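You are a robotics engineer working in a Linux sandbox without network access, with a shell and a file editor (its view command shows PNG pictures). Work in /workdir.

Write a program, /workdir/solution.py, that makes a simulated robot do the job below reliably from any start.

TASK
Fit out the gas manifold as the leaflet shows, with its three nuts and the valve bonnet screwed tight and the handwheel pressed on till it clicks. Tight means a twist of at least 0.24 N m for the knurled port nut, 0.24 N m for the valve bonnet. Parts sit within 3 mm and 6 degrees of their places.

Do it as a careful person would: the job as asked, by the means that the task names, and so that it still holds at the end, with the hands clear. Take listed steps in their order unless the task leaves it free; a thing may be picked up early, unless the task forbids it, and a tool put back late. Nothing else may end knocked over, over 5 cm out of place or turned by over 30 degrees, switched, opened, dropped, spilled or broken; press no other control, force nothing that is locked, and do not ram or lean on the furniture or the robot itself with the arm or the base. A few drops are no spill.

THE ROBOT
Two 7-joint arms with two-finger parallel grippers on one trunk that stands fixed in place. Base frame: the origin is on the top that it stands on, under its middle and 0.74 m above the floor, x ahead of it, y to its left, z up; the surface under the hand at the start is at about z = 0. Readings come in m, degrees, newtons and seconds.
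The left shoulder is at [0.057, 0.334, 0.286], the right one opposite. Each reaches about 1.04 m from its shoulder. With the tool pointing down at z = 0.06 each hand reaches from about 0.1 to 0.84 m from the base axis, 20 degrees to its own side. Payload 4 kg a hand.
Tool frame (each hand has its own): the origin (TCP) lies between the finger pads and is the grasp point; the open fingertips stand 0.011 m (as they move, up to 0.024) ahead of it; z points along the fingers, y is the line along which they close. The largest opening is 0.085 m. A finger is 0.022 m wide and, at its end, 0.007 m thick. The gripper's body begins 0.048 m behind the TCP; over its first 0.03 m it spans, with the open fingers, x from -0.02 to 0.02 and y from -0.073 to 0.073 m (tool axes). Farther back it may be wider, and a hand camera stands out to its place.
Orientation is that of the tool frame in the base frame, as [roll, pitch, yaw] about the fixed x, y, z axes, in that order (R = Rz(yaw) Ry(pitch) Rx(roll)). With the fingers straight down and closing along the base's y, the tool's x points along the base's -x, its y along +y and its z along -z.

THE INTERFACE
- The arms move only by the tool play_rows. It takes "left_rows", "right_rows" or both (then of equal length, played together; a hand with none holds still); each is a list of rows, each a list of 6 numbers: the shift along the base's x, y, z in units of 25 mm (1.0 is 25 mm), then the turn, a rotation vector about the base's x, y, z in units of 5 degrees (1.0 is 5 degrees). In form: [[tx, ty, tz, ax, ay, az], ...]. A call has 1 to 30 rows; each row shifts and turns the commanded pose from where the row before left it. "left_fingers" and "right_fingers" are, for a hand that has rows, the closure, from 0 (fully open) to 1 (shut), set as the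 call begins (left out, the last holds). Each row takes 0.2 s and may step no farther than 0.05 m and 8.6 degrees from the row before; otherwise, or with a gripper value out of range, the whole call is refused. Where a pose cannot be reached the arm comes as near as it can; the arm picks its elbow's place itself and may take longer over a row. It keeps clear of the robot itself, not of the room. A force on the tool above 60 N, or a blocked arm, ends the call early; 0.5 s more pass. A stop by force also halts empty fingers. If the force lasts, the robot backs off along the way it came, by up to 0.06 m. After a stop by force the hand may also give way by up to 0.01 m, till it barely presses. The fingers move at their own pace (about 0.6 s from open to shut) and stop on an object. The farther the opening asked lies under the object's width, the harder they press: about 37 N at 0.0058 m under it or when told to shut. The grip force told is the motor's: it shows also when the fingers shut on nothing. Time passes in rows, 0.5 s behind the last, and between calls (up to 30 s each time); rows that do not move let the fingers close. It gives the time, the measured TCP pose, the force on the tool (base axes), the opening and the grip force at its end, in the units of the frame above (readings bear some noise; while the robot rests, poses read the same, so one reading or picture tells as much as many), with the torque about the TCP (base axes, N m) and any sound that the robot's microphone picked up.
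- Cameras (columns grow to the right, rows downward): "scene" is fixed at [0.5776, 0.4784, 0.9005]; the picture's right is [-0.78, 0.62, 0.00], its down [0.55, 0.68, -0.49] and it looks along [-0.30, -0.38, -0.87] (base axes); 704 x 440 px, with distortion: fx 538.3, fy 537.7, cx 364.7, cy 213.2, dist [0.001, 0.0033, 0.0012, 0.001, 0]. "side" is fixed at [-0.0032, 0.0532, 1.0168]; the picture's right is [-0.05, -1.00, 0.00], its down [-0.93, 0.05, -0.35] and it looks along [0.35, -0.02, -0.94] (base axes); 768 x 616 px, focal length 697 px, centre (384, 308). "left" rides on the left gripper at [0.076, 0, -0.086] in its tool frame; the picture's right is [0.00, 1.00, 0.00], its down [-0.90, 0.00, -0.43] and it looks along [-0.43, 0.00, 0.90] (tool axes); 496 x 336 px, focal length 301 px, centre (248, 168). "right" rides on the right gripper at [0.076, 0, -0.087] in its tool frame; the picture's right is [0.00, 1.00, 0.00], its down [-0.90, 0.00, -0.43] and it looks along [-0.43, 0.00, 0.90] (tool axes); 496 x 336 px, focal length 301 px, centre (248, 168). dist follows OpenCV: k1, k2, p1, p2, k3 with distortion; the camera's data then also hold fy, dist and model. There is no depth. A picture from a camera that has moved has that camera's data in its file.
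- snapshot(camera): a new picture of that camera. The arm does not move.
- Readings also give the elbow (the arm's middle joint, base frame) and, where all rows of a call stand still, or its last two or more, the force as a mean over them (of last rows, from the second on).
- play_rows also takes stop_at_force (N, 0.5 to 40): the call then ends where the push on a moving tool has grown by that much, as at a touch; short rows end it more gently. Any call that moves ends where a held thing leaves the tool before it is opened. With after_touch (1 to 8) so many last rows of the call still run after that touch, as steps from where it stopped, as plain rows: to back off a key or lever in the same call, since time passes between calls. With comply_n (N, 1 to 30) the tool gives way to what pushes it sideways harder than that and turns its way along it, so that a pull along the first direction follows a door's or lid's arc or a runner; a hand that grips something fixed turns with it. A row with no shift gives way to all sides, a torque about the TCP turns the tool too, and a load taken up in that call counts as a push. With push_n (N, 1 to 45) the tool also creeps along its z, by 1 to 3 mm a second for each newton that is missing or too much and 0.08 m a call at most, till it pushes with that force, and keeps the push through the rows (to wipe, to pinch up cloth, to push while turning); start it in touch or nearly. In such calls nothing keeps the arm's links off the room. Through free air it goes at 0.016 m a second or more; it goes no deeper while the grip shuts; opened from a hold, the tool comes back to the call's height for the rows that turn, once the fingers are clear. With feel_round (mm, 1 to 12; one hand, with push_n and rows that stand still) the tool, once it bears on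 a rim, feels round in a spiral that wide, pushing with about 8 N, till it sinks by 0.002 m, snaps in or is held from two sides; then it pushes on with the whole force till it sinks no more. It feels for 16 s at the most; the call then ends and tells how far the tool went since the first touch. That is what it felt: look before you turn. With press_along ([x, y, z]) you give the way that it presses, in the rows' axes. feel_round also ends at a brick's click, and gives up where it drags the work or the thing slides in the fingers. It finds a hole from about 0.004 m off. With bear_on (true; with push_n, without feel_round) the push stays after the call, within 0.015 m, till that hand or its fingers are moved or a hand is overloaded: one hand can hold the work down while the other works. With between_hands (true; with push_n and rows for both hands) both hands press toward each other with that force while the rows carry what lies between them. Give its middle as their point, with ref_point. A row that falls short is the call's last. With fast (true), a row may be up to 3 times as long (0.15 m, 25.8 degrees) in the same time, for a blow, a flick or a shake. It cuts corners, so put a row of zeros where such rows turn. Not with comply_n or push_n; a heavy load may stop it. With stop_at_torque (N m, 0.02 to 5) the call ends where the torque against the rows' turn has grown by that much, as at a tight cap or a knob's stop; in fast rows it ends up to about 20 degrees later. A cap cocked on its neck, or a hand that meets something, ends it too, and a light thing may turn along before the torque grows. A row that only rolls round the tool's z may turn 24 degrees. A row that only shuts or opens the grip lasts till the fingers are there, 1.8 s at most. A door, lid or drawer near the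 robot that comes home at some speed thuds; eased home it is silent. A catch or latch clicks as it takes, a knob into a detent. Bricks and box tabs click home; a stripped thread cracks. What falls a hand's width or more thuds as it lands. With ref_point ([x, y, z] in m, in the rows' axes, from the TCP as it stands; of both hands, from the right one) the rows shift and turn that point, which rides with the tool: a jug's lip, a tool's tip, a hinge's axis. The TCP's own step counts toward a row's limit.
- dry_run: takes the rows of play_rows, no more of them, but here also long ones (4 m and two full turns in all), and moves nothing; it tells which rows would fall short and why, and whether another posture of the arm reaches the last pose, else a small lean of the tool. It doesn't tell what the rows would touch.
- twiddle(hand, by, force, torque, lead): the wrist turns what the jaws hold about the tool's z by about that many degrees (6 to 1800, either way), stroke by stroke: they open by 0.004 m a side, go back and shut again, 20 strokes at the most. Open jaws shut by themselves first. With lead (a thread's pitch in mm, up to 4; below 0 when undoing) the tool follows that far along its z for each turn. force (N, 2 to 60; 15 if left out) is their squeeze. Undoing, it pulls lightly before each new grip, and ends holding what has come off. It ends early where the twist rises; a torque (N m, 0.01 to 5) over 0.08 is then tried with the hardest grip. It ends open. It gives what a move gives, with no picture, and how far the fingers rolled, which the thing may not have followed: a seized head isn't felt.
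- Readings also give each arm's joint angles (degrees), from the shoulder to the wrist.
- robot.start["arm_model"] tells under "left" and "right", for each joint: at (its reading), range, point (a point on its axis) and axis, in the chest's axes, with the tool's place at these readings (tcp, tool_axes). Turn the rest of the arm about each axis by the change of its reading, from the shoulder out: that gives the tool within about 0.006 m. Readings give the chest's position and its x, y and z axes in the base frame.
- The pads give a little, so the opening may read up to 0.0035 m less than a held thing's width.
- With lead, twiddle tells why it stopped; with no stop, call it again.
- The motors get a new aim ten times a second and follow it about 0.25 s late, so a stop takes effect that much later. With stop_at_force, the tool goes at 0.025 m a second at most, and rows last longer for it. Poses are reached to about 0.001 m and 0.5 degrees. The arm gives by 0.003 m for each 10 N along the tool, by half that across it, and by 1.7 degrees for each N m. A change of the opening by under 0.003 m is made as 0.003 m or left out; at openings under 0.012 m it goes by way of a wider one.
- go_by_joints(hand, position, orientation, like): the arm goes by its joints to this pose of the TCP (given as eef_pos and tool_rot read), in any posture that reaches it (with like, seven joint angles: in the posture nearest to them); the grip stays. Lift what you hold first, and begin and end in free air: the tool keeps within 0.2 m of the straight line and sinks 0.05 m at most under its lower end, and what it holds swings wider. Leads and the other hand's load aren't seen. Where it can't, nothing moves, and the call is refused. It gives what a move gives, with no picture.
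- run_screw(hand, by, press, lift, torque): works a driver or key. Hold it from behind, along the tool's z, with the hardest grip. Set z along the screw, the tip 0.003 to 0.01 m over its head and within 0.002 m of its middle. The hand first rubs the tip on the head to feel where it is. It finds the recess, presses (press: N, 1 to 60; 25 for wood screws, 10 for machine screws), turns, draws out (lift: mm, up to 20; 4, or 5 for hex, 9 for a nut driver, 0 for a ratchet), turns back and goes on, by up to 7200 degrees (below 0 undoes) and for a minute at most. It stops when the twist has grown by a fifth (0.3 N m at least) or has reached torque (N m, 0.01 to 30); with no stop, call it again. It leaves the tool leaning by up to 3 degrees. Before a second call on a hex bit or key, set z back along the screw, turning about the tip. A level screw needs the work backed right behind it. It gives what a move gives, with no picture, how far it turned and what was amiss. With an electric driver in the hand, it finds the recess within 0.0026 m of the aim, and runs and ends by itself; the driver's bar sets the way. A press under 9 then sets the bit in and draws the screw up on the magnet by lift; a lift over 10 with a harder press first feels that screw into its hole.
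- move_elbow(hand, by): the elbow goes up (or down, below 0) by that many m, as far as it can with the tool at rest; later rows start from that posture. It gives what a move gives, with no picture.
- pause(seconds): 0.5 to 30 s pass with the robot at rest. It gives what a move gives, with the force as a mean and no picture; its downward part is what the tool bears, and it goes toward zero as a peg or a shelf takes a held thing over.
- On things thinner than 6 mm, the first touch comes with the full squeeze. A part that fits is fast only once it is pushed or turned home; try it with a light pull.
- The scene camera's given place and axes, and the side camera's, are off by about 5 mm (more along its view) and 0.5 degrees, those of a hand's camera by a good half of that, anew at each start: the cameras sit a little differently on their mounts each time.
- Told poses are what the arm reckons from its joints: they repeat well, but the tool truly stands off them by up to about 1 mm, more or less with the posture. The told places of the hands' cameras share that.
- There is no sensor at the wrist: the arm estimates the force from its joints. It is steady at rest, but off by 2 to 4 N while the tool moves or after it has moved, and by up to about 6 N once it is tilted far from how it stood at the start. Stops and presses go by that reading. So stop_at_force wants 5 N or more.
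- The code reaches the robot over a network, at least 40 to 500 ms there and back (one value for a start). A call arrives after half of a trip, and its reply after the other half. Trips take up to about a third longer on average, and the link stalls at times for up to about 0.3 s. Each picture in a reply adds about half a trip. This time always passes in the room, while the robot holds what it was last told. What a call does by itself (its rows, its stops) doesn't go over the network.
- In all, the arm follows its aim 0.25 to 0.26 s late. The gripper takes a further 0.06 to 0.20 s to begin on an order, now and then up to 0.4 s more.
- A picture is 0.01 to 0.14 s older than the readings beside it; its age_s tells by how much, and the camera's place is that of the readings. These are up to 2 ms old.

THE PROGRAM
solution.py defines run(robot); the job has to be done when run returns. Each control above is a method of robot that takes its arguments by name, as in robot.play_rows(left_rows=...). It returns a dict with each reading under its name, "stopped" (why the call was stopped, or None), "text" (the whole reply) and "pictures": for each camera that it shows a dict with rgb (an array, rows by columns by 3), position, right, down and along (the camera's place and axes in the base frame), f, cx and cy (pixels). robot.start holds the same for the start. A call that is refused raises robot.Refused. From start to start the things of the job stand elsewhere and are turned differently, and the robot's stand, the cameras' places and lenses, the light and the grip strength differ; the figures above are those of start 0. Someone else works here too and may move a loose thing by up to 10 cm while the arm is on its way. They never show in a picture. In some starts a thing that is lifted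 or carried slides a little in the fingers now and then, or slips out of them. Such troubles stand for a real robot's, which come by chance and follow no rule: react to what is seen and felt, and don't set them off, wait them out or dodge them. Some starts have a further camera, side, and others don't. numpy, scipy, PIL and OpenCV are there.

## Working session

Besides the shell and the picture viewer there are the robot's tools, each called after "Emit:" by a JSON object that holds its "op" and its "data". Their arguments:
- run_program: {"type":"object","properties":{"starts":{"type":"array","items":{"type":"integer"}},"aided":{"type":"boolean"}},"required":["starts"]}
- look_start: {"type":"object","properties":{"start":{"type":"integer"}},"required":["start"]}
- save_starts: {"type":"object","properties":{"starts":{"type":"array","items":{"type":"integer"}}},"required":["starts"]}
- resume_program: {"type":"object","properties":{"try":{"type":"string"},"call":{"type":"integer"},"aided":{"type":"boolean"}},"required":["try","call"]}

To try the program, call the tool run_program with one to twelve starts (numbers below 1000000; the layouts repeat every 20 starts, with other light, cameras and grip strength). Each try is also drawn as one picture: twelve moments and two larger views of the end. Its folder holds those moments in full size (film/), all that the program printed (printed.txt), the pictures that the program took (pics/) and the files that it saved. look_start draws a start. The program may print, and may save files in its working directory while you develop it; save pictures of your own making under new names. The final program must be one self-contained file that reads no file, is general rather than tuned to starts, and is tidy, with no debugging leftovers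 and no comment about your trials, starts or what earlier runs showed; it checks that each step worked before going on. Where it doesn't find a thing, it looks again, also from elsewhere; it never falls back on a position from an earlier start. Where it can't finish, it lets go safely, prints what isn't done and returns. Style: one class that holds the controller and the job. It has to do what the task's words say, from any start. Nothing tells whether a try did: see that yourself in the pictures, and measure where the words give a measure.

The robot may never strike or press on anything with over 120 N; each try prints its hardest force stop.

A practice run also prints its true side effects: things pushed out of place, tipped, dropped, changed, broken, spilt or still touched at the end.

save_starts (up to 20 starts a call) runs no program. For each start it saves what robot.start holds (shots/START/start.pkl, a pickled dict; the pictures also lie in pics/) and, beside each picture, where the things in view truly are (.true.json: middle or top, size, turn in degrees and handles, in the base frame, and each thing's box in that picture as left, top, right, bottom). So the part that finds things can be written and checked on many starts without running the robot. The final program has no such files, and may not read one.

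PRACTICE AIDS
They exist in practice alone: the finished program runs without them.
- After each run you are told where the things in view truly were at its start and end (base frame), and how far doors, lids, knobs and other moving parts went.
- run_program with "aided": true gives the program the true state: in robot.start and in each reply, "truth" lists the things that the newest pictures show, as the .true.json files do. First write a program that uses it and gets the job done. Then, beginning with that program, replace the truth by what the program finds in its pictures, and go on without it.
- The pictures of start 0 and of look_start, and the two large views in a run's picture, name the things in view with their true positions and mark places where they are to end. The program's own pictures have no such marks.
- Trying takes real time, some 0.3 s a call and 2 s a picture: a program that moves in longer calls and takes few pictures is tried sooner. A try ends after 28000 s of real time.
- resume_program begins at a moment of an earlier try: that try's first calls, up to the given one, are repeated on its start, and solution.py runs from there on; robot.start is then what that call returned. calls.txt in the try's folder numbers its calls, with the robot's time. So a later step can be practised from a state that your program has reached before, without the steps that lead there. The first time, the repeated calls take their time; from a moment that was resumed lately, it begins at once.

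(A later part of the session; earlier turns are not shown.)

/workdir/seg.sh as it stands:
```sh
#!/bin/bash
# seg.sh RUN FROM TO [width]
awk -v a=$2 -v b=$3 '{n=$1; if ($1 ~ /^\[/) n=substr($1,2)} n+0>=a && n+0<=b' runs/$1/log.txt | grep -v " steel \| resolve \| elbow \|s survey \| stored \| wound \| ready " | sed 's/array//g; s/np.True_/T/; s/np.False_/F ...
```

View /workdir/tmp/a.png

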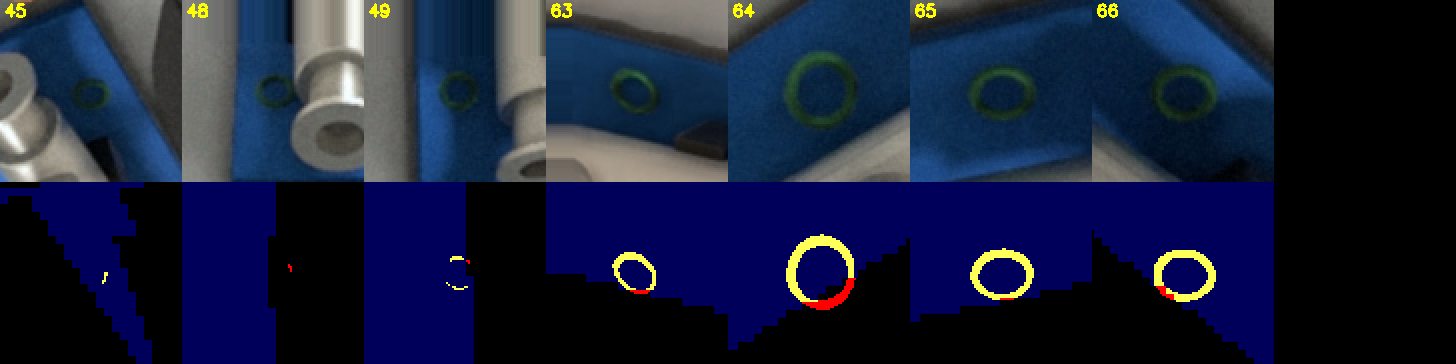

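View /workdir/tmp/b.png

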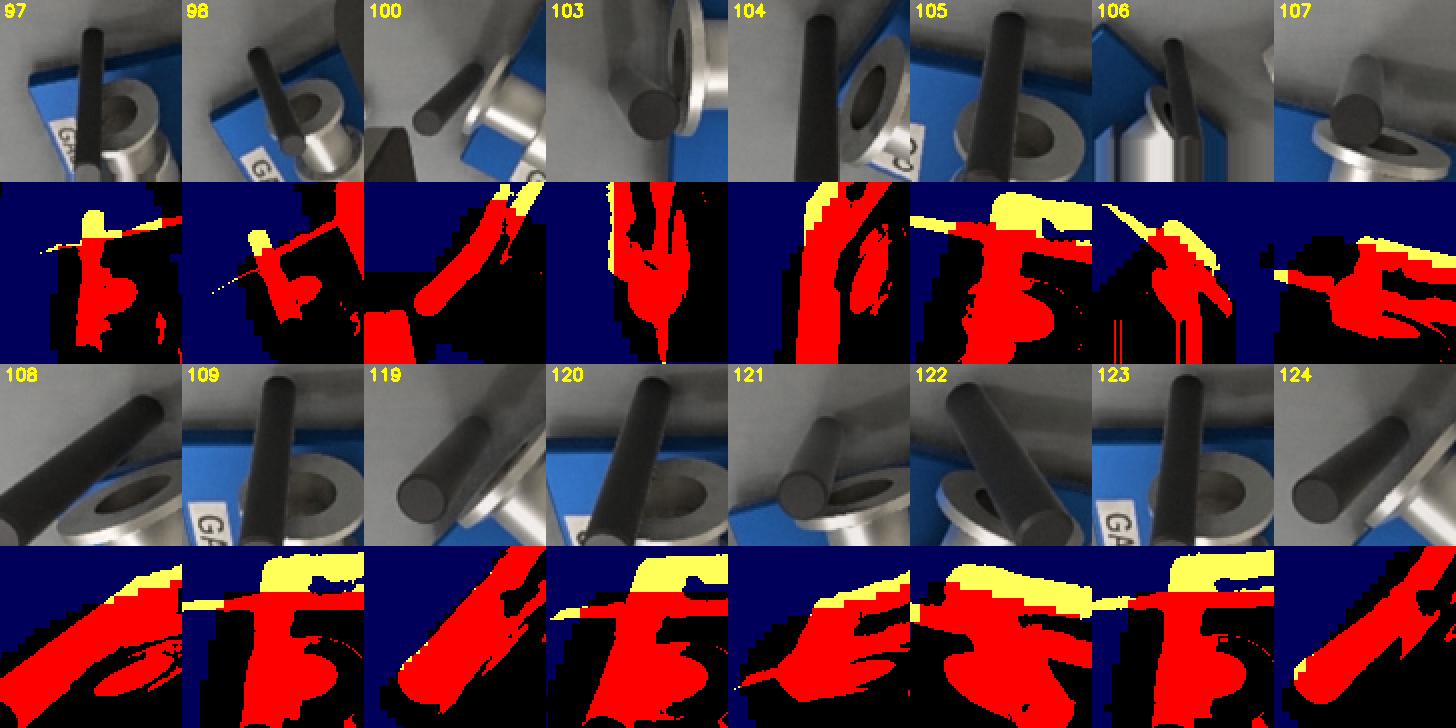

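```bash
cd /workdir; grep -l "left the tool" runs/0*/log.txt | while read f; do echo $f $(grep -c "play_rows.*left the tool" $f); done; ./seg.sh 021_start27 620 668 170 | head -40; echo; ./seg.sh 021_start37 735 816 170 | head -40; ls runs | sed 's/_start.*//' | uniq -c | tail -12
```

```text
runs/021_start27/log.txt 2
runs/021_start37/log.txt 1
runs/022_start30/log.txt 0
runs/022_start32/log.txt 1
runs/022_start36/log.txt 0
622 p123 1146s  last look [ .0008 .0009 -. ] .5038 [-.0002 .0005 -. ]
625 p123 1152s  gripped .036 [-.0003 .0001 .0004]
626 p123 1154s  lifted [-.0064 . .0175] | TRUE held [-.0057 .0005 .0178] tilt 90
629 p124 1160s  held [-.0068 -.0004 .018 ] [-.6483 -.0011 -.7614] was [-.0064 . .0175] [.44, .44, .44, .46, .28, .31, .23, .23] | TRUE held [-.0063 -.0006 .0183] tilt 0
639 p127 1178s inspected bonnet [ .4955 -.3608 .031 ] .0001 [-. -. 1.] .5273 | TRUE [.495, -.36, .031] tilt 0 err [ .5 -.8 -. ]
639 p127 1178s grasp right [ .4955 -.3608 .0382 80. . ] .0001 .7476
642 p128 1185s  last look [.0006 . . ] .6097 [ . . -.0005]
645 p128 1192s  gripped .036 [ .0005 -. .0004]
   [646 play_rows] row 4 (right hand): the held thing left the tool
646 p128 1193s  play short right [ .496 -.3608 .0732 80.199 . ] [ .4967 -.3609 .0736] True [] [1.8, 35.2, 8.6, 106.7, -7.8, 38.6, -88.4]
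646 p128 1193s LOST bonnet [ .4967 -.3609 .0736] .0296
646 p128 1193s TROUBLE the bonnet is not in the fingers
655 p132 1209s inspected bonnet [ .4961 -.3613 .0309] .0002 [-. -. 1.] .5311 | TRUE [.496, -.361, .031] tilt 0 err [ .1 -.3 -.1]
655 p132 1209s grasp right [ .4961 -.3613 .0382 120. . ] .0001 .7534
658 p133 1216s  last look [ .0001 .0003 -. ] .6047 [-.0002 .0001 -.0001]
661 p133 1222s  gripped .0357 [-.0002 -.0002 -.0001]
662 p133 1223s  lifted [-.0001 . .0072] | TRUE held [-.0003 .0003 .0075] tilt 0
   [663 play_rows] row 5 (right hand): the held thing left the tool
663 p133 1225s  play short right [ .3804 -.2209 .1544 150. .0003] [ .4958 -.3608 .1702] True [] [-8.9, 26.0, -6.6, 100.3, 3.4, 53.8, -59.1]
663 p133 1225s LOST bonnet [ .4958 -.3608 .1702] .0267
663 p133 1225s TROUBLE the bonnet is not in the fingers

735 p142 1315s  last look [-.0002 .0002 -. ] .6132 [.0002 . .0004]
738 p142 1321s  gripped .036 [-.0002 .0001 .0005]
739 p142 1322s  lifted [.0002 . .0078] | TRUE held [ .0004 -.0006 .0074] tilt 1
741 p143 1325s  held [-.0001 .0001 .0073] [ .0171 .0016 -.9999] was [.0002 . .0078] [.54, .54, .47, .54, .31, .23, .22, .18] | TRUE held [ .0002 -.0004 .0074] tilt 0
741 p143 1325s  guide poppet [ .0005 -.0003 . ] .6945
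742 p143 1328s  above [ .0003 -.0003 -.0004] | TRUE [.366, -.09, .131] tilt 0 yaw -80.0
   [743 play_rows] row 8 (right hand): force
743 p143 1330s  play short right [ .3654 -.0909 .1202 -149.9995 .9823] [ .3647 -.091 .1239] True [] [22.6, 26.3, -20.7, 113.5, 13.6, 41.6, -21.5]
743 p143 1330s  down .0021 [.1, 1.5, -.3] | TRUE [.365, -.09, .115] tilt 0 yaw -80.0
756 p143 1355s  stroke [ .3652 -.0898 .1129] [-.8, 1.9, .4] .05 18.1 [86.4, 50.7, 81.1, 115.7, -56.3, 67.6, -82.7] | TRUE [.365, -.09, .114] tilt 0 yaw .0
764 p143 1370s  stroke [ .3648 -.0907 .1114] [1.6, -.8, -.1] .05 17.2 [85.3, 47.3, 76.5, 115.6, -53.1, 63.5, -86.0] | TRUE [.365, -.09, .112] tilt 0 yaw 81.0
769 p143 1383s  stroke [ .3641 -.0905 .1101] [-1.7, -.7, -.7] .07 17.4 [85.6, 48.1, 77.4, 116.0, -54.3, 64.1, -85.0] | TRUE [.364, -.09, .111] tilt 0 yaw 161.0
774 p143 1395s  stroke [ .3644 -.0901 .1106] [-3.8, -1.9, -.3] .3 18.6 [86.1, 49.1, 78.7, 116.0, -55.0, 65.1, -84.1] | TRUE [.364, -.09, .11] tilt 0 yaw -96.0
792 p143 1415s  tighten [.09, .14, .16] [.53, .53, .42, .57, .35, .5, .39, .73] | TRUE [.364, -.09, .11] tilt 0 yaw -104.0
799 p145 1424s verify bonnet VENT [-.0008 .0001] .0002 .5241 .5994 | TRUE [.364, -.09, .11] tilt 0 err [ .2 -.5 .3]
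799 p145 1424s STEP ('handwheel', 'VENT')
806 p148 1432s inspected handwheel [ .2615 -.1499 .0192] 9.0383e-05 [-. -. 1.] .6913 | TRUE [.261, -.15, .019] tilt 0 err [.5 .1 .2]
806 p148 1432s grasp right [ .2615 -.1499 .0367 170. . ] -5.2697e-05 1.0138
809 p149 1439s  last look [.0002 .0001 . ] .6510 [.0011 .0002 .0002]
812 p149 1445s  gripped .0413 [-.0004 -.0001 -.0001]
   [813 play_rows] row 4 (right hand): the held thing left the tool
813 p149 1446s  play short right [ .2617 -.1498 .0717 169.9 . ] [ .2609 -.1498 .0722] True [] [48.0, 22.1, 8.0, 137.3, -8.2, 21.1, -42.9]
813 p149 1446s LOST handwheel [ .2609 -.1498 .0722] .0348
813 p149 1446s TROUBLE the handwheel is not in the fingers
      1 012
      1 013
      1 014
      1 015
      1 016
      6 017
      3 018
      1 019
     10 020
      8 021
      8 022
      1 023
```

```bash
cd /workdir; grep "inspected blanking" runs/022_start32/log.txt runs/022_start35/log.txt | cut -c1-200; grep -h "inspected blanking" runs/02[12]*/log.txt | grep " 0.26\| 0.33" | cut -c1-200; cat ed.py
```

```text
runs/022_start32/log.txt:372 p93 606s inspected blanking rod [0.4592 0.3202 0.0489] 8.6100e-05 [0. 0. 1.] 0.4176 | TRUE [0.46, 0.32, 0.049] tilt 0 err [-0.8 0.2 -0.1]
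runs/022_start32/log.txt:388 p97 630s inspected blanking rod [0.4574 0.3671 0.0489] 9.1341e-05 [-0. 0. 1.] 0.1501 | TRUE [0.406, 0.215, 0.049] tilt 0 err [ 51.4 152.1 -0.1]
runs/022_start32/log.txt:406 p105 658s inspected blanking rod [0.4155 0.2195 0.049 ] 0.0002 [-0. 0. 1.] 0.1675 | TRUE [0.406, 0.215, 0.049] tilt 0 err [ 9.5 4.5 -0. ]
runs/022_start32/log.txt:416 p109 674s inspected blanking rod [0.4159 0.218 0.059 ] 0.0003 [-0. 0. 1.] 0.1823 | TRUE [0.406, 0.215, 0.049] tilt 0 err [ 9.9 3. 10. ]
runs/022_start32/log.txt:451 p123 733s inspected blanking rod [0.4336 0.2194 0.0306] 80.3669 [0.9776 0.1279 0.1673] 0.1276 | TRUE [0.406, 0.215, 0.049] tilt 0 err [ 27.6 4.4 -18.4]
runs/022_start32/log.txt:459 p126 748s inspected blanking rod [0.4705 0.1838 0.0154] 89.3266 [ 0.0079 -0.9999 0.0118] 0.1662 | TRUE [0.406, 0.215, 0.049] tilt 0 err [ 64.5 -31.2 -33.6]
runs/022_start32/log.txt:468 p130 765s inspected blanking rod [0.4354 0.205 0.0111] 83.7297 [0.9918 0.0656 0.1092] 0.2102 | TRUE [0.406, 0.215, 0.049] tilt 0 err [ 29.4 -10. -37.9]
runs/022_start32/log.txt:480 p135 782s inspected blanking rod [0.4337 0.2184 0.032 ] 80.6203 [0.9798 0.1156 0.163 ] 0.1125 | TRUE [0.406, 0.215, 0.049] tilt 0 err [ 27.7 3.4 -17. ]
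runs/022_start32/log.txt:500 p143 821s inspected blanking rod [0.417 0.2202 0.0455] 0.5612 [0.0079 0.0059 1. ] 0.0969 | TRUE [0.406, 0.215, 0.049] tilt 0 err [11. 5.2 -3.5]
runs/022_start32/log.txt:519 p151 853s inspected blanking rod [0.4052 0.2147 0.049 ] 0.0004 [-0. 0. 1.] 0.4592 | TRUE [0.406, 0.215, 0.049] tilt 0 err [-0.8 -0.3 0. ]
runs/022_start32/log.txt:526 p154 868s inspected blanking rod [0.4151 0.2202 0.059 ] 0.0001 [-0. 0. 1.] 0.1804 | TRUE [0.406, 0.215, 0.049] tilt 0 err [ 9.1 5.2 10. ]
runs/022_start32/log.txt:538 p159 889s inspected blanking rod [0.4376 0.2182 0.0137] 85.1923 [0.9884 0.1267 0.0838] 0.1312 | TRUE [0.406, 0.215, 0.049] tilt 0 err [ 31.6 3.2 -35.3]
runs/022_start32/log.txt:578 p175 957s inspected blanking rod [0.4706 0.0746 0.0204] 89.5703 [ 0.0008 -1. 0.0075] 0.2805 | TRUE [0.406, 0.215, 0.049] tilt 0 err [ 64.6 -140.4 -28.6]
runs/022_start35/log.txt:311 p77 550s inspected blanking rod [0.4595 0.2692 0.0489] 4.7290e-05 [0. 0. 1.] 0.3446 | TRUE [0.46, 0.27, 0.049] tilt 0 err [-0.5 -0.8 -0.1]
runs/022_start35/log.txt:348 p89 618s inspected blanking rod [ 0.1986 -0.1262 0.0094] 89.7469 [0.0032 1. 0.0044] 0.3186 | TRUE [0.415, -0.06, 0.111] tilt 0 err [-216.4 -66.2 -101.6]
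runs/022_start35/log.txt:363 p95 644s inspected blanking rod [0.3594 0.0148 0.0131] 89.2829 [-0.0097 -0.9999 0.0125] 0.2222 | TRUE [0.415, -0.06, 0.111] tilt 0 err [-55.6 74.8 -97.9]
runs/022_start35/log.txt:378 p100 674s inspected blanking rod [ 0.3709 -0.2598 0.049 ] 9.4178e-05 [0. 0. 1.] 0.0728 | TRUE [0.415, -0.06, 0.111] tilt 0 err [ -44.1 -199.8 -62. ]
runs/022_start35/log.txt:399 p108 720s inspected blanking rod [ 0.199 -0.1268 0.0076] 89.7698 [0.0025 1. 0.004 ] 0.3319 | TRUE [0.415, -0.06, 0.111] tilt 0 err [-216. -66.8 -103.4]
runs/022_start35/log.txt:433 p120 780s inspected blanking rod [ 0.1992 -0.1344 0.012 ] 89.6576 [0.0012 1. 0.006 ] 0.2841 | TRUE [0.415, -0.06, 0.111] tilt 0 err [-215.8 -74.4 -99. ]
runs/022_start35/log.txt:447 p126 810s inspected blanking rod [ 0.199 -0.1868 0.0114] 89.8989 [0.0005 1. 0.0018] 0.2542 | TRUE [0.415, -0.06, 0.111] tilt 0 err [-216. -126.8 -99.6]
runs/022_start35/log.txt:454 p129 822s inspected blanking rod [ 0.1992 -0.1216 0.0074] 89.8253 [0.0002 1. 0.003 ] 0.3116 | TRUE [0.415, -0.06, 0.111] tilt 0 err [-215.8 -61.6 -103.6]
runs/022_start35/log.txt:461 p132 835s inspected blanking rod [0.1983 0.0157 0.009 ] 89.9294 [-0.0037 1. 0.0012] 0.2896 | TRUE [0.415, -0.06, 0.111] tilt 0 err [-216.7 75.7 -102. ]
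runs/022_start35/log.txt:469 p135 849s inspected blanking rod [ 0.1985 -0.1164 0.0087] 89.6948 [0.0015 1. 0.0053] 0.3746 | TRUE [0.415, -0.06, 0.111] tilt 0 err [-216.5 -56.4 -102.3]
runs/022_start35/log.txt:476 p138 860s inspected blanking rod [ 0.1984 -0.1109 0.0115] 89.8842 [0.0012 1. 0.002 ] 0.3757 | TRUE [0.415, -0.06, 0.111] tilt 0 err [-216.6 -50.9 -99.5]
runs/022_start35/log.txt:486 p141 878s inspected blanking rod [ 0.1988 -0.1155 0.0113] 89.8624 [-0.0008 1. 0.0024] 0.3471 | TRUE [0.415, -0.06, 0.111] tilt 0 err [-216.2 -55.5 -99.7]
runs/022_start35/log.txt:522 p152 953s inspected blanking rod [ 0.3657 -0.2561 0.049 ] 4.4494e-05 [0. 0. 1.] 0.0941 | TRUE [0.415, -0.06, 0.111] tilt 0 err [ -49.3 -196.1 -62. ]
runs/022_start35/log.txt:546 p162 990s inspected blanking rod [ 0.1983 -0.1298 0.0108] 89.6632 [ 0.0004 -1. 0.0059] 0.3598 | TRUE [0.415, -0.06, 0.111] tilt 0 err [-216.7 -69.8 -100.2]
runs/022_start35/log.txt:554 p165 1006s inspected blanking rod [ 0.349 -0.2331 0.049 ] 7.7585e-05 [ 0. -0. 1.] 0.0474 | TRUE [0.415, -0.06, 0.111] tilt 0 err [ -66. -173.1 -62. ]
runs/022_start35/log.txt:598 p182 1080s inspected blanking rod [ 0.1986 -0.1238 0.0089] 89.5341 [0.0035 1. 0.0081] 0.3538 | TRUE [0.415, -0.06, 0.111] tilt 0 err [-216.4 -63.8 -102.1]
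runs/022_start35/log.txt:613 p187 1115s inspected blanking rod [ 0.1148 -0.3081 0.039 ] 6.3890e-06 [-0. -0. 1.] 0.0618 | TRUE [0.415, -0.06, 0.111] tilt 0 err [-300.2 -248.1 -72. ]
runs/022_start35/log.txt:627 p193 1137s inspected blanking rod [ 0.1987 -0.0174 0.0113] 89.2516 [0.0065 0.9999 0.0131] 0.1943 | TRUE [0.415, -0.06, 0.111] tilt 0 err [-216.3 42.6 -99.7]
runs/022_start35/log.txt:634 p196 1148s inspected blanking rod [ 0.199 -0.134 0.0085] 88.6253 [0.0003 0.9997 0.024 ] 0.3448 | TRUE [0.415, -0.06, 0.111] tilt 0 err [-216. -74. -102.5]
runs/022_start35/log.txt:643 p199 1164s inspected blanking rod [ 0.1987 -0.0082 0.012 ] 89.8091 [0.0022 1. 0.0033] 0.1711 | TRUE [0.415, -0.06, 0.111] tilt 0 err [-216.3 51.8 -99. ]
runs/022_start35/log.txt:683 p214 1239s inspected blanking rod [ 0.199 -0.1281 0.0076] 89.7596 [-0.0061 -1. 0.0042] 0.3232 | TRUE [0.415, -0.06, 0.111] tilt 0 err [-216. -68.1 -103.4]
runs/022_start35/log.txt:713 p226 1290s inspected blanking rod [ 0.1988 -0.1174 0.0112] 89.8679 [0.0039 1. 0.0023] 0.2681 | TRUE [0.415, -0.06, 0.111] tilt 0 err [-216.2 -57.4 -99.8]
runs/022_start35/log.txt:720 p229 1302s inspected blanking rod [ 0.199 -0.1972 0.0104] 89.8184 [ 0.0002 -1. 0.0032] 0.2436 | TRUE [0.415, -0.06, 0.111] tilt 0 err [-216. -137.2 -100.6]
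runs/022_start35/log.txt:727 p232 1315s inspected blanking rod [ 0.1994 -0.1013 0.0066] 89.3981 [-0.0004 -0.9999 0.0105] 0.3114 | TRUE [0.415, -0.06, 0.111] tilt 0 err [-215.6 -41.3 -104.4]
runs/022_start35/log.txt:744 p238 1353s inspected blanking rod [0.3597 0.0061 0.0142] 87.9723 [-0.0171 0.9992 0.0354] 0.1168 | TRUE [0.415, -0.06, 0.111] tilt 0 err [-55.3 66.1 -96.8]
runs/022_start35/log.txt:772 p248 1412s inspected blanking rod [ 0.3508 -0.2407 0.049 ] 0.0001 [-0. -0. 1.] 0.1021 | TRUE [0.415, -0.06, 0.111] tilt 0 err [ -64.2 -180.7 -62. ]
runs/022_start35/log.txt:793 p256 1447s inspected blanking rod [ 0.3677 -0.2544 0.049 ] 0.0001 [-0. -0. 1.] 0.0769 | TRUE [0.415, -0.06, 0.111] tilt 0 err [ -47.3 -194.4 -62. ]
runs/022_start35/log.txt:805 p261 1470s inspected blanking rod [ 0.186 -0.0948 0.039 ] 1.6444e-05 [-0. 0. 1.] 0.0820 | TRUE [0.415, -0.06, 0.111] tilt 0 err [-229. -34.8 -72. ]
runs/022_start35/log.txt:823 p267 1507s inspected blanking rod [ 0.199 -0.1172 0.0088] 89.8291 [-0.0016 -1. 0.003 ] 0.2793 | TRUE [0.415, -0.06, 0.111] tilt 0 err [-216. -57.2 -102.2]
runs/022_start35/log.txt:842 p274 1544s inspected blanking rod [ 0.6321 -0.2539 -0.0011] 90.0630 [ 1. 0.0037 -0.0011] 0.2844 | TRUE [0.415, -0.06, 0.111] tilt 0 err [ 217.1 -193.9 -112.1]
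runs/022_start35/log.txt:868 p284 1595s inspected blanking rod [ 0.3517 -0.2417 0.049 ] 0.0004 [-0. 0. 1.] 0.1181 | TRUE [0.415, -0.06, 0.111] tilt 0 err [ -63.3 -181.7 -62. ]
runs/022_start35/log.txt:887 p292 1627s inspected blanking rod [ 0.3606 -0.2444 0.049 ] 0.0002 [0. 0. 1.] 0.0852 | TRUE [0.415, -0.06, 0.111] tilt 0 err [ -54.4 -184.4 -62. ]
runs/022_start35/log.txt:907 p300 1662s inspected blanking rod [0.471 0.1122 0.022 ] 89.9830 [-0.0017 1. 0.0003] 0.2002 | TRUE [0.415, -0.06, 0.111] tilt 0 err [ 56. 172.2 -89. ]
runs/022_start35/log.txt:929 p308 1699s inspected blanking rod [0.4709 0.1196 0.015 ] 89.3110 [ 0.0011 -0.9999 0.012 ] 0.2325 | TRUE [0.415, -0.06, 0.111] tilt 0 err [ 55.9 179.6 -96. ]
runs/022_start35/log.txt:946 p315 1736s inspected blanking rod [0.4715 0.1139 0.0204] 89.7389 [0.0028 1. 0.0046] 0.2664 | TRUE [0.415, -0.06, 0.111] tilt 0 err [ 56.5 173.9 -90.6]
runs/022_start35/log.txt:965 p323 1772s inspected blanking rod [0.4809 0.2267 0.0155] 88.5688 [0.0078 0.9997 0.025 ] 0.2088 | TRUE [0.415, -0.06, 0.111] tilt 0 err [ 65.9 286.7 -95.5]
runs/022_start35/log.txt:995 p335 1825s inspected blanking rod [0.4812 0.2417 0.024 ] 78.7943 [ 0.0129 -0.9809 0.1943] 0.1818 | TRUE [0.415, -0.06, 0.111] tilt 0 err [ 66.2 301.7 -87. ]
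runs/022_start35/log.txt:1021 p345 1873s inspected blanking rod [0.4712 0.1091 0.0209] 89.2632 [0.0005 0.9999 0.0129] 0.2585 | TRUE [0.415, -0.06, 0.111] tilt 0 err [ 56.2 169.1 -90.1]
runs/022_start35/log.txt:1035 p351 1901s inspected blanking rod [0.4712 0.1038 0.0153] 89.1373 [0.008 0.9999 0.0151] 0.2340 | TRUE [0.415, -0.06, 0.111] tilt 0 err [ 56.2 163.8 -95.7]
runs/022_start35/log.txt:1042 p354 1917s inspected blanking rod [0.4813 0.251 0.0298] 89.3067 [ 0.0021 -0.9999 0.0121] 0.3234 | TRUE [0.415, -0.06, 0.111] tilt 0 err [ 66.3 311. -81.2]
runs/022_start35/log.txt:1066 p364 1964s inspected blanking rod [0.4716 0.1166 0.0197] 85.6585 [-0.0248 0.9968 0.0757] 0.1672 | TRUE [0.415, -0.06, 0.111] tilt 0 err [ 56.6 176.6 -91.3]
runs/022_start35/log.txt:1093 p374 2015s inspected blanking rod [0.4802 0.244 0.0099] 89.8178 [-0.0006 -1. 0.0032] 0.2183 | TRUE [0.415, -0.06, 0.111] tilt 0 err [ 65.2 304. -101.1]
runs/022_start35/log.txt:1114 p381 2057s inspected blanking rod [0.4713 0.1121 0.0197] 86.6306 [-0.0161 0.9981 0.0588] 0.1886 | TRUE [0.415, -0.06, 0.111] tilt 0 err [ 56.3 172.1 -91.3]
runs/022_start35/log.txt:1128 p386 2085s inspected blanking rod [0.4714 0.1157 0.0185] 89.9701 [-0.0007 -1. 0.0005] 0.2076 | TRUE [0.415, -0.06, 0.111] tilt 0 err [ 56.4 175.7 -92.5]
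runs/022_start35/log.txt:1140 p391 2110s inspected blanking rod [0.4607 0.2222 0.0489] 2.7612e-05 [ 0. -0. 1.] 0.1501 | TRUE [0.415, -0.06, 0.111] tilt 0 err [ 45.7 282.2 -62.1]
runs/022_start35/log.txt:1164 p401 2150s inspected blanking rod [0.4711 0.1181 0.0145] 89.7905 [ 0.0069 -1. 0.0037] 0.1746 | TRUE [0.415, -0.06, 0.111] tilt 0 err [ 56.1 178.1 -96.5]
runs/022_start35/log.txt:1190 p411 2192s inspected blanking rod [0.4706 0.1196 0.0136] 88.0777 [ 0.01 -0.9994 0.0335] 0.1896 | TRUE [0.415, -0.06, 0.111] tilt 0 err [ 55.6 179.6 -97.4]
runs/022_start35/log.txt:1205 p416 2222s inspected blanking rod [0.4711 0.1185 0.021 ] 89.8544 [-0.0003 -1. 0.0025] 0.2607 | TRUE [0.415, -0.06, 0.111] tilt 0 err [ 56.1 178.5 -90. ]
runs/022_start35/log.txt:1265 p438 2351s inspected blanking rod [ 0.1986 -0.0826 0.0076] 88.6089 [ 0.0014 -0.9997 0.0243] 0.2278 | TRUE [0.415, -0.06, 0.111] tilt 0 err [-216.4 -22.6 -103.4]
runs/022_start35/log.txt:1272 p441 2365s inspected blanking rod [0.3719 0.0117 0.059 ] 0.0001 [-0. -0. 1.] 0.1423 | TRUE [0.415, -0.06, 0.111] tilt 0 err [-43.1 71.7 -52. ]
runs/022_start35/log.txt:1303 p453 2422s inspected blanking rod [ 0.1983 -0.0042 0.0104] 90.0484 [-0.0015 1. -0.0008] 0.1901 | TRUE [0.415, -0.06, 0.111] tilt 0 err [-216.7 55.8 -100.6]
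runs/022_start35/log.txt:1319 p459 2458s inspected blanking rod [ 0.3125 -0.0304 0.049 ] 3.0759e-05 [0. 0. 1.] 0.0752 | TRUE [0.415, -0.06, 0.111] tilt 0 err [-102.5 29.6 -62. ]
runs/022_start35/log.txt:1355 p473 2536s inspected blanking rod [0.4712 0.0376 0.02 ] 89.1960 [-0.0002 -0.9999 0.014 ] 0.2637 | TRUE [0.415, -0.06, 0.111] tilt 0 err [ 56.2 97.6 -91. ]
runs/022_start35/log.txt:1363 p476 2550s inspected blanking rod [0.4716 0.0366 0.0181] 89.5365 [-0.0058 -1. 0.0081] 0.1987 | TRUE [0.415, -0.06, 0.111] tilt 0 err [ 56.6 96.6 -92.9]
runs/022_start35/log.txt:1378 p482 2578s inspected blanking rod [ 0.4629 -0.1422 0.01 ] 86.6927 [ 0.0046 -0.9983 0.0577] 0.2805 | TRUE [0.415, -0.06, 0.111] tilt 0 err [ 47.9 -82.2 -101. ]
runs/022_start35/log.txt:1411 p494 2643s inspected blanking rod [ 0.3471 -0.2404 0.049 ] 9.1469e-05 [0. 0. 1.] 0.0748 | TRUE [0.415, -0.06, 0.111] tilt 0 err [ -67.9 -180.4 -62. ]
runs/022_start35/log.txt:1418 p497 2654s inspected blanking rod [ 0.3593 -0.1036 0.0131] 89.1484 [-0.0136 0.9998 0.0149] 0.2221 | TRUE [0.415, -0.06, 0.111] tilt 0 err [-55.7 -43.6 -97.9]
runs/022_start35/log.txt:1433 p503 2684s inspected blanking rod [0.3606 0. 0.0112] 89.1729 [-0.0054 0.9999 0.0144] 0.1984 | TRUE [0.415, -0.06, 0.111] tilt 0 err [-54.4 60. -99.8]
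runs/022_start35/log.txt:1509 p529 2837s inspected blanking rod [ 0.1988 -0.1276 0.0081] 89.5057 [-0.0009 1. 0.0086] 0.3285 | TRUE [0.415, -0.06, 0.111] tilt 0 err [-216.2 -67.6 -102.9]
runs/022_start35/log.txt:1524 p534 2865s inspected blanking rod [ 0.4632 -0.1599 0.0127] 83.8975 [0.0372 0.9936 0.1063] 0.1793 | TRUE [0.415, -0.06, 0.111] tilt 0 err [ 48.2 -99.9 -98.3]
runs/022_start35/log.txt:1564 p549 2933s inspected blanking rod [ 0.1988 -0.1249 0.0083] 89.6144 [-0.0006 1. 0.0067] 0.3276 | TRUE [0.415, -0.06, 0.111] tilt 0 err [-216.2 -64.9 -102.7]
runs/022_start35/log.txt:1581 p556 2958s inspected blanking rod [ 0.1984 -0.1242 0.0108] 89.8152 [-0.0007 -1. 0.0032] 0.3569 | TRUE [0.415, -0.06, 0.111] tilt 0 err [-216.6 -64.2 -100.2]
runs/022_start35/log.txt:1593 p560 2989s inspected blanking rod [0.3601 0.007 0.0136] 88.1846 [-0.0147 0.9994 0.0317] 0.1302 | TRUE [0.415, -0.06, 0.111] tilt 0 err [-54.9 67. -97.4]
runs/022_start35/log.txt:1613 p567 3031s inspected blanking rod [ 0.3515 -0.2405 0.049 ] 5.9329e-05 [0. 0. 1.] 0.1046 | TRUE [0.415, -0.06, 0.111] tilt 0 err [ -63.5 -180.5 -62. ]
runs/022_start35/log.txt:1639 p577 3089s inspected blanking rod [ 0.348 -0.2475 0.0457] 1.3788 [ 0.0221 -0.0096 0.9997] 0.0634 | TRUE [0.415, -0.06, 0.111] tilt 0 err [ -67. -187.5 -65.3]
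runs/022_start35/log.txt:1653 p583 3113s inspected blanking rod [ 0.3097 -0.0318 0.049 ] 0.0003 [-0. -0. 1.] 0.0870 | TRUE [0.415, -0.06, 0.111] tilt 0 err [-105.3 28.2 -62. ]
runs/022_start35/log.txt:1690 p597 3185s inspected blanking rod [ 0.358 -0.2436 0.0531] 0.3998 [-0.0057 0.0041 1. ] 0.1133 | TRUE [0.415, -0.06, 0.111] tilt 0 err [ -57. -183.6 -57.9]
runs/022_start35/log.txt:1714 p605 3238s inspected blanking rod [ 0.1992 -0.1246 0.0072] 89.7357 [0.0006 1. 0.0046] 0.3113 | TRUE [0.415, -0.06, 0.111] tilt 0 err [-215.8 -64.6 -103.8]
runs/022_start35/log.txt:1764 p624 3353s inspected blanking rod [0.3599 0.0053 0.0153] 89.7139 [-0.0057 1. 0.005 ] 0.1407 | TRUE [0.415, -0.06, 0.111] tilt 0 err [-55.1 65.3 -95.7]
runs/022_start35/log.txt:1792 p634 3414s inspected blanking rod [ 0.199 -0.1299 0.0106] 87.4022 [0.0022 0.999 0.0453] 0.2372 | TRUE [0.415, -0.06, 0.111] tilt 0 err [-216. -69.9 -100.4]
runs/022_start35/log.txt:1807 p640 3446s inspected blanking rod [0.3608 0.0089 0.0106] 88.8048 [-0.006 0.9998 0.0209] 0.1720 | TRUE [0.415, -0.06, 0.111] tilt 0 err [ -54.2 68.9 -100.4]
runs/022_start35/log.txt:1828 p647 3491s inspected blanking rod [ 0.1884 -0.1868 0.049 ] 0.0002 [0. 0. 1.] 0.1135 | TRUE [0.415, -0.06, 0.111] tilt 0 err [-226.6 -126.8 -62. ]
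runs/022_start35/log.txt:1840 p651 3514s inspected blanking rod [ 0.1988 -0.1416 0.0114] 88.5861 [0.008 0.9997 0.0247] 0.2652 | TRUE [0.415, -0.06, 0.111] tilt 0 err [-216.2 -81.6 -99.6]
runs/022_start35/log.txt:1867 p661 3560s inspected blanking rod [ 0.6278 -0.2541 0.0011] 90.1018 [ 1. 0.0067 -0.0018] 0.1865 | TRUE [0.415, -0.06, 0.111] tilt 0 err [ 212.8 -194.1 -109.9]
runs/022_start35/log.txt:1875 p664 3576s inspected blanking rod [ 0.4706 -0.1503 0.0202] 88.9355 [0.0033 0.9998 0.0186] 0.2640 | TRUE [0.415, -0.06, 0.111] tilt 0 err [ 55.6 -90.3 -90.8]
runs/022_start35/log.txt:1887 p669 3599s inspected blanking rod [ 0.3685 -0.2566 0.049 ] 0.0003 [-0. -0. 1.] 0.0996 | TRUE [0.415, -0.06, 0.111] tilt 0 err [ -46.5 -196.6 -62. ]
runs/022_start35/log.txt:1911 p677 3649s inspected blanking rod [ 0.3651 -0.2574 0.0455] 1.5908 [ 0.0215 -0.0176 0.9996] 0.0722 | TRUE [0.415, -0.06, 0.111] tilt 0 err [ -49.9 -197.4 -65.5]
runs/022_start35/log.txt:1932 p685 3687s inspected blanking rod [0.4708 0.116 0.0139] 89.3570 [0.0051 0.9999 0.0112] 0.2222 | TRUE [0.415, -0.06, 0.111] tilt 0 err [ 55.8 176. -97.1]
runs/022_start35/log.txt:1966 p697 3752s inspected blanking rod [ 0.4705 -0.145 0.0277] 88.1560 [0.0174 0.9993 0.0322] 0.2858 | TRUE [0.415, -0.06, 0.111] tilt 0 err [ 55.5 -85. -83.3]
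runs/022_start35/log.txt:1979 p702 3775s inspected blanking rod [ 0.4708 -0.145 0.02 ] 89.1506 [0.0024 0.9999 0.0148] 0.2814 | TRUE [0.415, -0.06, 0.111] tilt 0 err [ 55.8 -85. -91. ]
runs/022_start35/log.txt:1997 p709 3809s inspected blanking rod [ 0.4703 -0.1287 0.0271] 89.8730 [-0.0031 -1. 0.0022] 0.3363 | TRUE [0.415, -0.06, 0.111] tilt 0 err [ 55.3 -68.7 -83.9]
runs/022_start35/log.txt:2078 p741 3937s inspected blanking rod [ 0.1984 -0.1168 0.01 ] 89.8711 [-0.0004 1. 0.0022] 0.2821 | TRUE [0.415, -0.06, 0.111] tilt 0 err [-216.6 -56.8 -101. ]
runs/022_start35/log.txt:2085 p744 3949s inspected blanking rod [ 0.1986 -0.0138 0.0106] 88.7679 [0.0095 0.9997 0.0215] 0.1813 | TRUE [0.415, -0.06, 0.111] tilt 0 err [-216.4 46.2 -100.4]
runs/022_start35/log.txt:2112 p752 4007s inspected blanking rod [ 0.11 -0.3196 0.0023] 85.8474 [-0.0803 0.9941 0.0724] 0.0893 | TRUE [0.415, -0.06, 0.111] tilt 0 err [-305. -259.6 -108.7]
runs/022_start35/log.txt:2124 p757 4025s inspected blanking rod [ 0.1987 -0.1703 0.0111] 89.4563 [0.0076 0.9999 0.0095] 0.3375 | TRUE [0.415, -0.06, 0.111] tilt 0 err [-216.3 -110.3 -99.9]
runs/022_start35/log.txt:2144 p763 4072s inspected blanking rod [ 0.36 -0.0034 0.0244] 89.8964 [0.4164 0.9092 0.0018] 0.1371 | TRUE [0.413, -0.057, 0.111] tilt 0 err [-53. 53.6 -86.6]
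runs/022_start35/log.txt:2158 p768 4109s inspected blanking rod [ 0.1991 -0.128 0.0071] 89.3951 [-0.0071 -0.9999 0.0106] 0.3245 | TRUE [0.413, -0.057, 0.111] tilt 0 err [-213.9 -71. -103.9]
runs/022_start35/log.txt:2173 p774 4133s inspected blanking rod [ 0.3576 -0.114 0.012 ] 89.6442 [-0.0086 -0.9999 0.0062] 0.1665 | TRUE [0.413, -0.057, 0.111] tilt 0 err [-55.4 -57. -99. ]
runs/022_start35/log.txt:2205 p786 4189s inspected blanking rod [ 0.3604 -0.2472 0.0522] 2.5425 [-0.044 -0.0058 0.999 ] 0.1068 | TRUE [0.413, -0.057, 0.111] tilt 0 err [ -52.6 -190.2 -58.8]
runs/022_start35/log.txt:2248 p803 4262s inspected blanking rod [ 0.1749 -0.1178 0.039 ] 7.6716e-05 [-0. 0. 1.] 0.2497 | TRUE [0.413, -0.057, 0.111] tilt 0 err [-238.1 -60.8 -72. ]
runs/022_start35/log.txt:2255 p806 4274s inspected blanking rod [0.1986 0.0138 0.0085] 89.2182 [-0.0088 0.9999 0.0136] 0.1949 | TRUE [0.413, -0.057, 0.111] tilt 0 err [-214.4 70.8 -102.5]
runs/022_start35/log.txt:2264 p809 4290s inspected blanking rod [ 0.1984 -0.1002 0.0103] 89.3525 [ 0.007 -0.9999 0.0113] 0.3308 | TRUE [0.413, -0.057, 0.111] tilt 0 err [-214.6 -43.2 -100.7]
runs/022_start35/log.txt:2316 p826 4412s inspected blanking rod [ 0.1988 -0.1213 0.0085] 89.8503 [0.0023 1. 0.0026] 0.2917 | TRUE [0.413, -0.057, 0.111] tilt 0 err [-214.2 -64.3 -102.5]
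runs/022_start35/log.txt:2324 p829 4432s inspected blanking rod [0.482 0.24 0.0145] 89.9172 [0.0002 1. 0.0014] 0.3059 | TRUE [0.413, -0.057, 0.111] tilt 0 err [ 69. 297. -96.5]
runs/022_start35/log.txt:2331 p832 4447s inspected blanking rod [0.4694 0.1385 0.0213] 88.9725 [-0.0058 0.9998 0.0179] 0.1713 | TRUE [0.413, -0.057, 0.111] tilt 0 err [ 56.4 195.5 -89.7]
runs/022_start35/log.txt:2394 p854 4569s inspected blanking rod [0.4698 0.1154 0.0148] 89.8905 [0.0003 1. 0.0019] 0.2479 | TRUE [0.413, -0.057, 0.111] tilt 0 err [ 56.8 172.4 -96.2]
runs/022_start35/log.txt:2414 p861 4605s inspected blanking rod [ 0.6312 -0.2536 -0. ] 89.9543 [1. 0.0068 0.0008] 0.1933 | TRUE [0.413, -0.057, 0.111] tilt 0 err [ 218.2 -196.6 -111. ]
runs/022_start35/log.txt:2423 p865 4619s inspected blanking rod [ 0.5396 -0.3447 0.0076] 89.9495 [-0.0013 1. 0.0009] 0.3786 | TRUE [0.413, -0.057, 0.111] tilt 0 err [ 126.6 -287.7 -103.4]
311 p77 550s inspected blanking rod [0.4595 0.2692 0.0489] 4.7290e-05 [0. 0. 1.] 0.3446 | TRUE [0.46, 0.27, 0.049] tilt 0 err [-0.5 -0.8 -0.1]
399 p108 720s inspected blanking rod [ 0.199 -0.1268 0.0076] 89.7698 [0.0025 1. 0.004 ] 0.3319 | TRUE [0.415, -0.06, 0.111] tilt 0 err [-216. -66.8 -103.4]
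713 p226 1290s inspected blanking rod [ 0.1988 -0.1174 0.0112] 89.8679 [0.0039 1. 0.0023] 0.2681 | TRUE [0.415, -0.06, 0.111] tilt 0 err [-216.2 -57.4 -99.8]
946 p315 1736s inspected blanking rod [0.4715 0.1139 0.0204] 89.7389 [0.0028 1. 0.0046] 0.2664 | TRUE [0.415, -0.06, 0.111] tilt 0 err [ 56.5 173.9 -90.6]
1205 p416 2222s inspected blanking rod [0.4711 0.1185 0.021 ] 89.8544 [-0.0003 -1. 0.0025] 0.2607 | TRUE [0.415, -0.06, 0.111] tilt 0 err [ 56.1 178.5 -90. ]
1355 p473 2536s inspected blanking rod [0.4712 0.0376 0.02 ] 89.1960 [-0.0002 -0.9999 0.014 ] 0.2637 | TRUE [0.415, -0.06, 0.111] tilt 0 err [ 56.2 97.6 -91. ]
1840 p651 3514s inspected blanking rod [ 0.1988 -0.1416 0.0114] 88.5861 [0.008 0.9997 0.0247] 0.2652 | TRUE [0.415, -0.06, 0.111] tilt 0 err [-216.2 -81.6 -99.6]
1875 p664 3576s inspected blanking rod [ 0.4706 -0.1503 0.0202] 88.9355 [0.0033 0.9998 0.0186] 0.2640 | TRUE [0.415, -0.06, 0.111] tilt 0 err [ 55.6 -90.3 -90.8]
1997 p709 3809s inspected blanking rod [ 0.4703 -0.1287 0.0271] 89.8730 [-0.0031 -1. 0.0022] 0.3363 | TRUE [0.415, -0.06, 0.111] tilt 0 err [ 55.3 -68.7 -83.9]
2124 p757 4025s inspected blanking rod [ 0.1987 -0.1703 0.0111] 89.4563 [0.0076 0.9999 0.0095] 0.3375 | TRUE [0.415, -0.06, 0.111] tilt 0 err [-216.3 -110.3 -99.9]
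2264 p809 4290s inspected blanking rod [ 0.1984 -0.1002 0.0103] 89.3525 [ 0.007 -0.9999 0.0113] 0.3308 | TRUE [0.413, -0.057, 0.111] tilt 0 err [-214.6 -43.2 -100.7]
def sub(p,a,b):
    p='/workdir/src/'+p if p[0].isdigit() else p
    s=open(p).read(); assert s.count(a)==1,(p,a,s.count(a)); open(p,'w').write(s.replace(a,b))
def cut(p,start,end,new):
    p='/workdir/src/'+p if p[0].isdigit() else p
    s=open(p).read(); a=s.index(start); b=s.index(end,a) if end else len(s); open(p,'w').write(s[:a]+new+s[b:])
```

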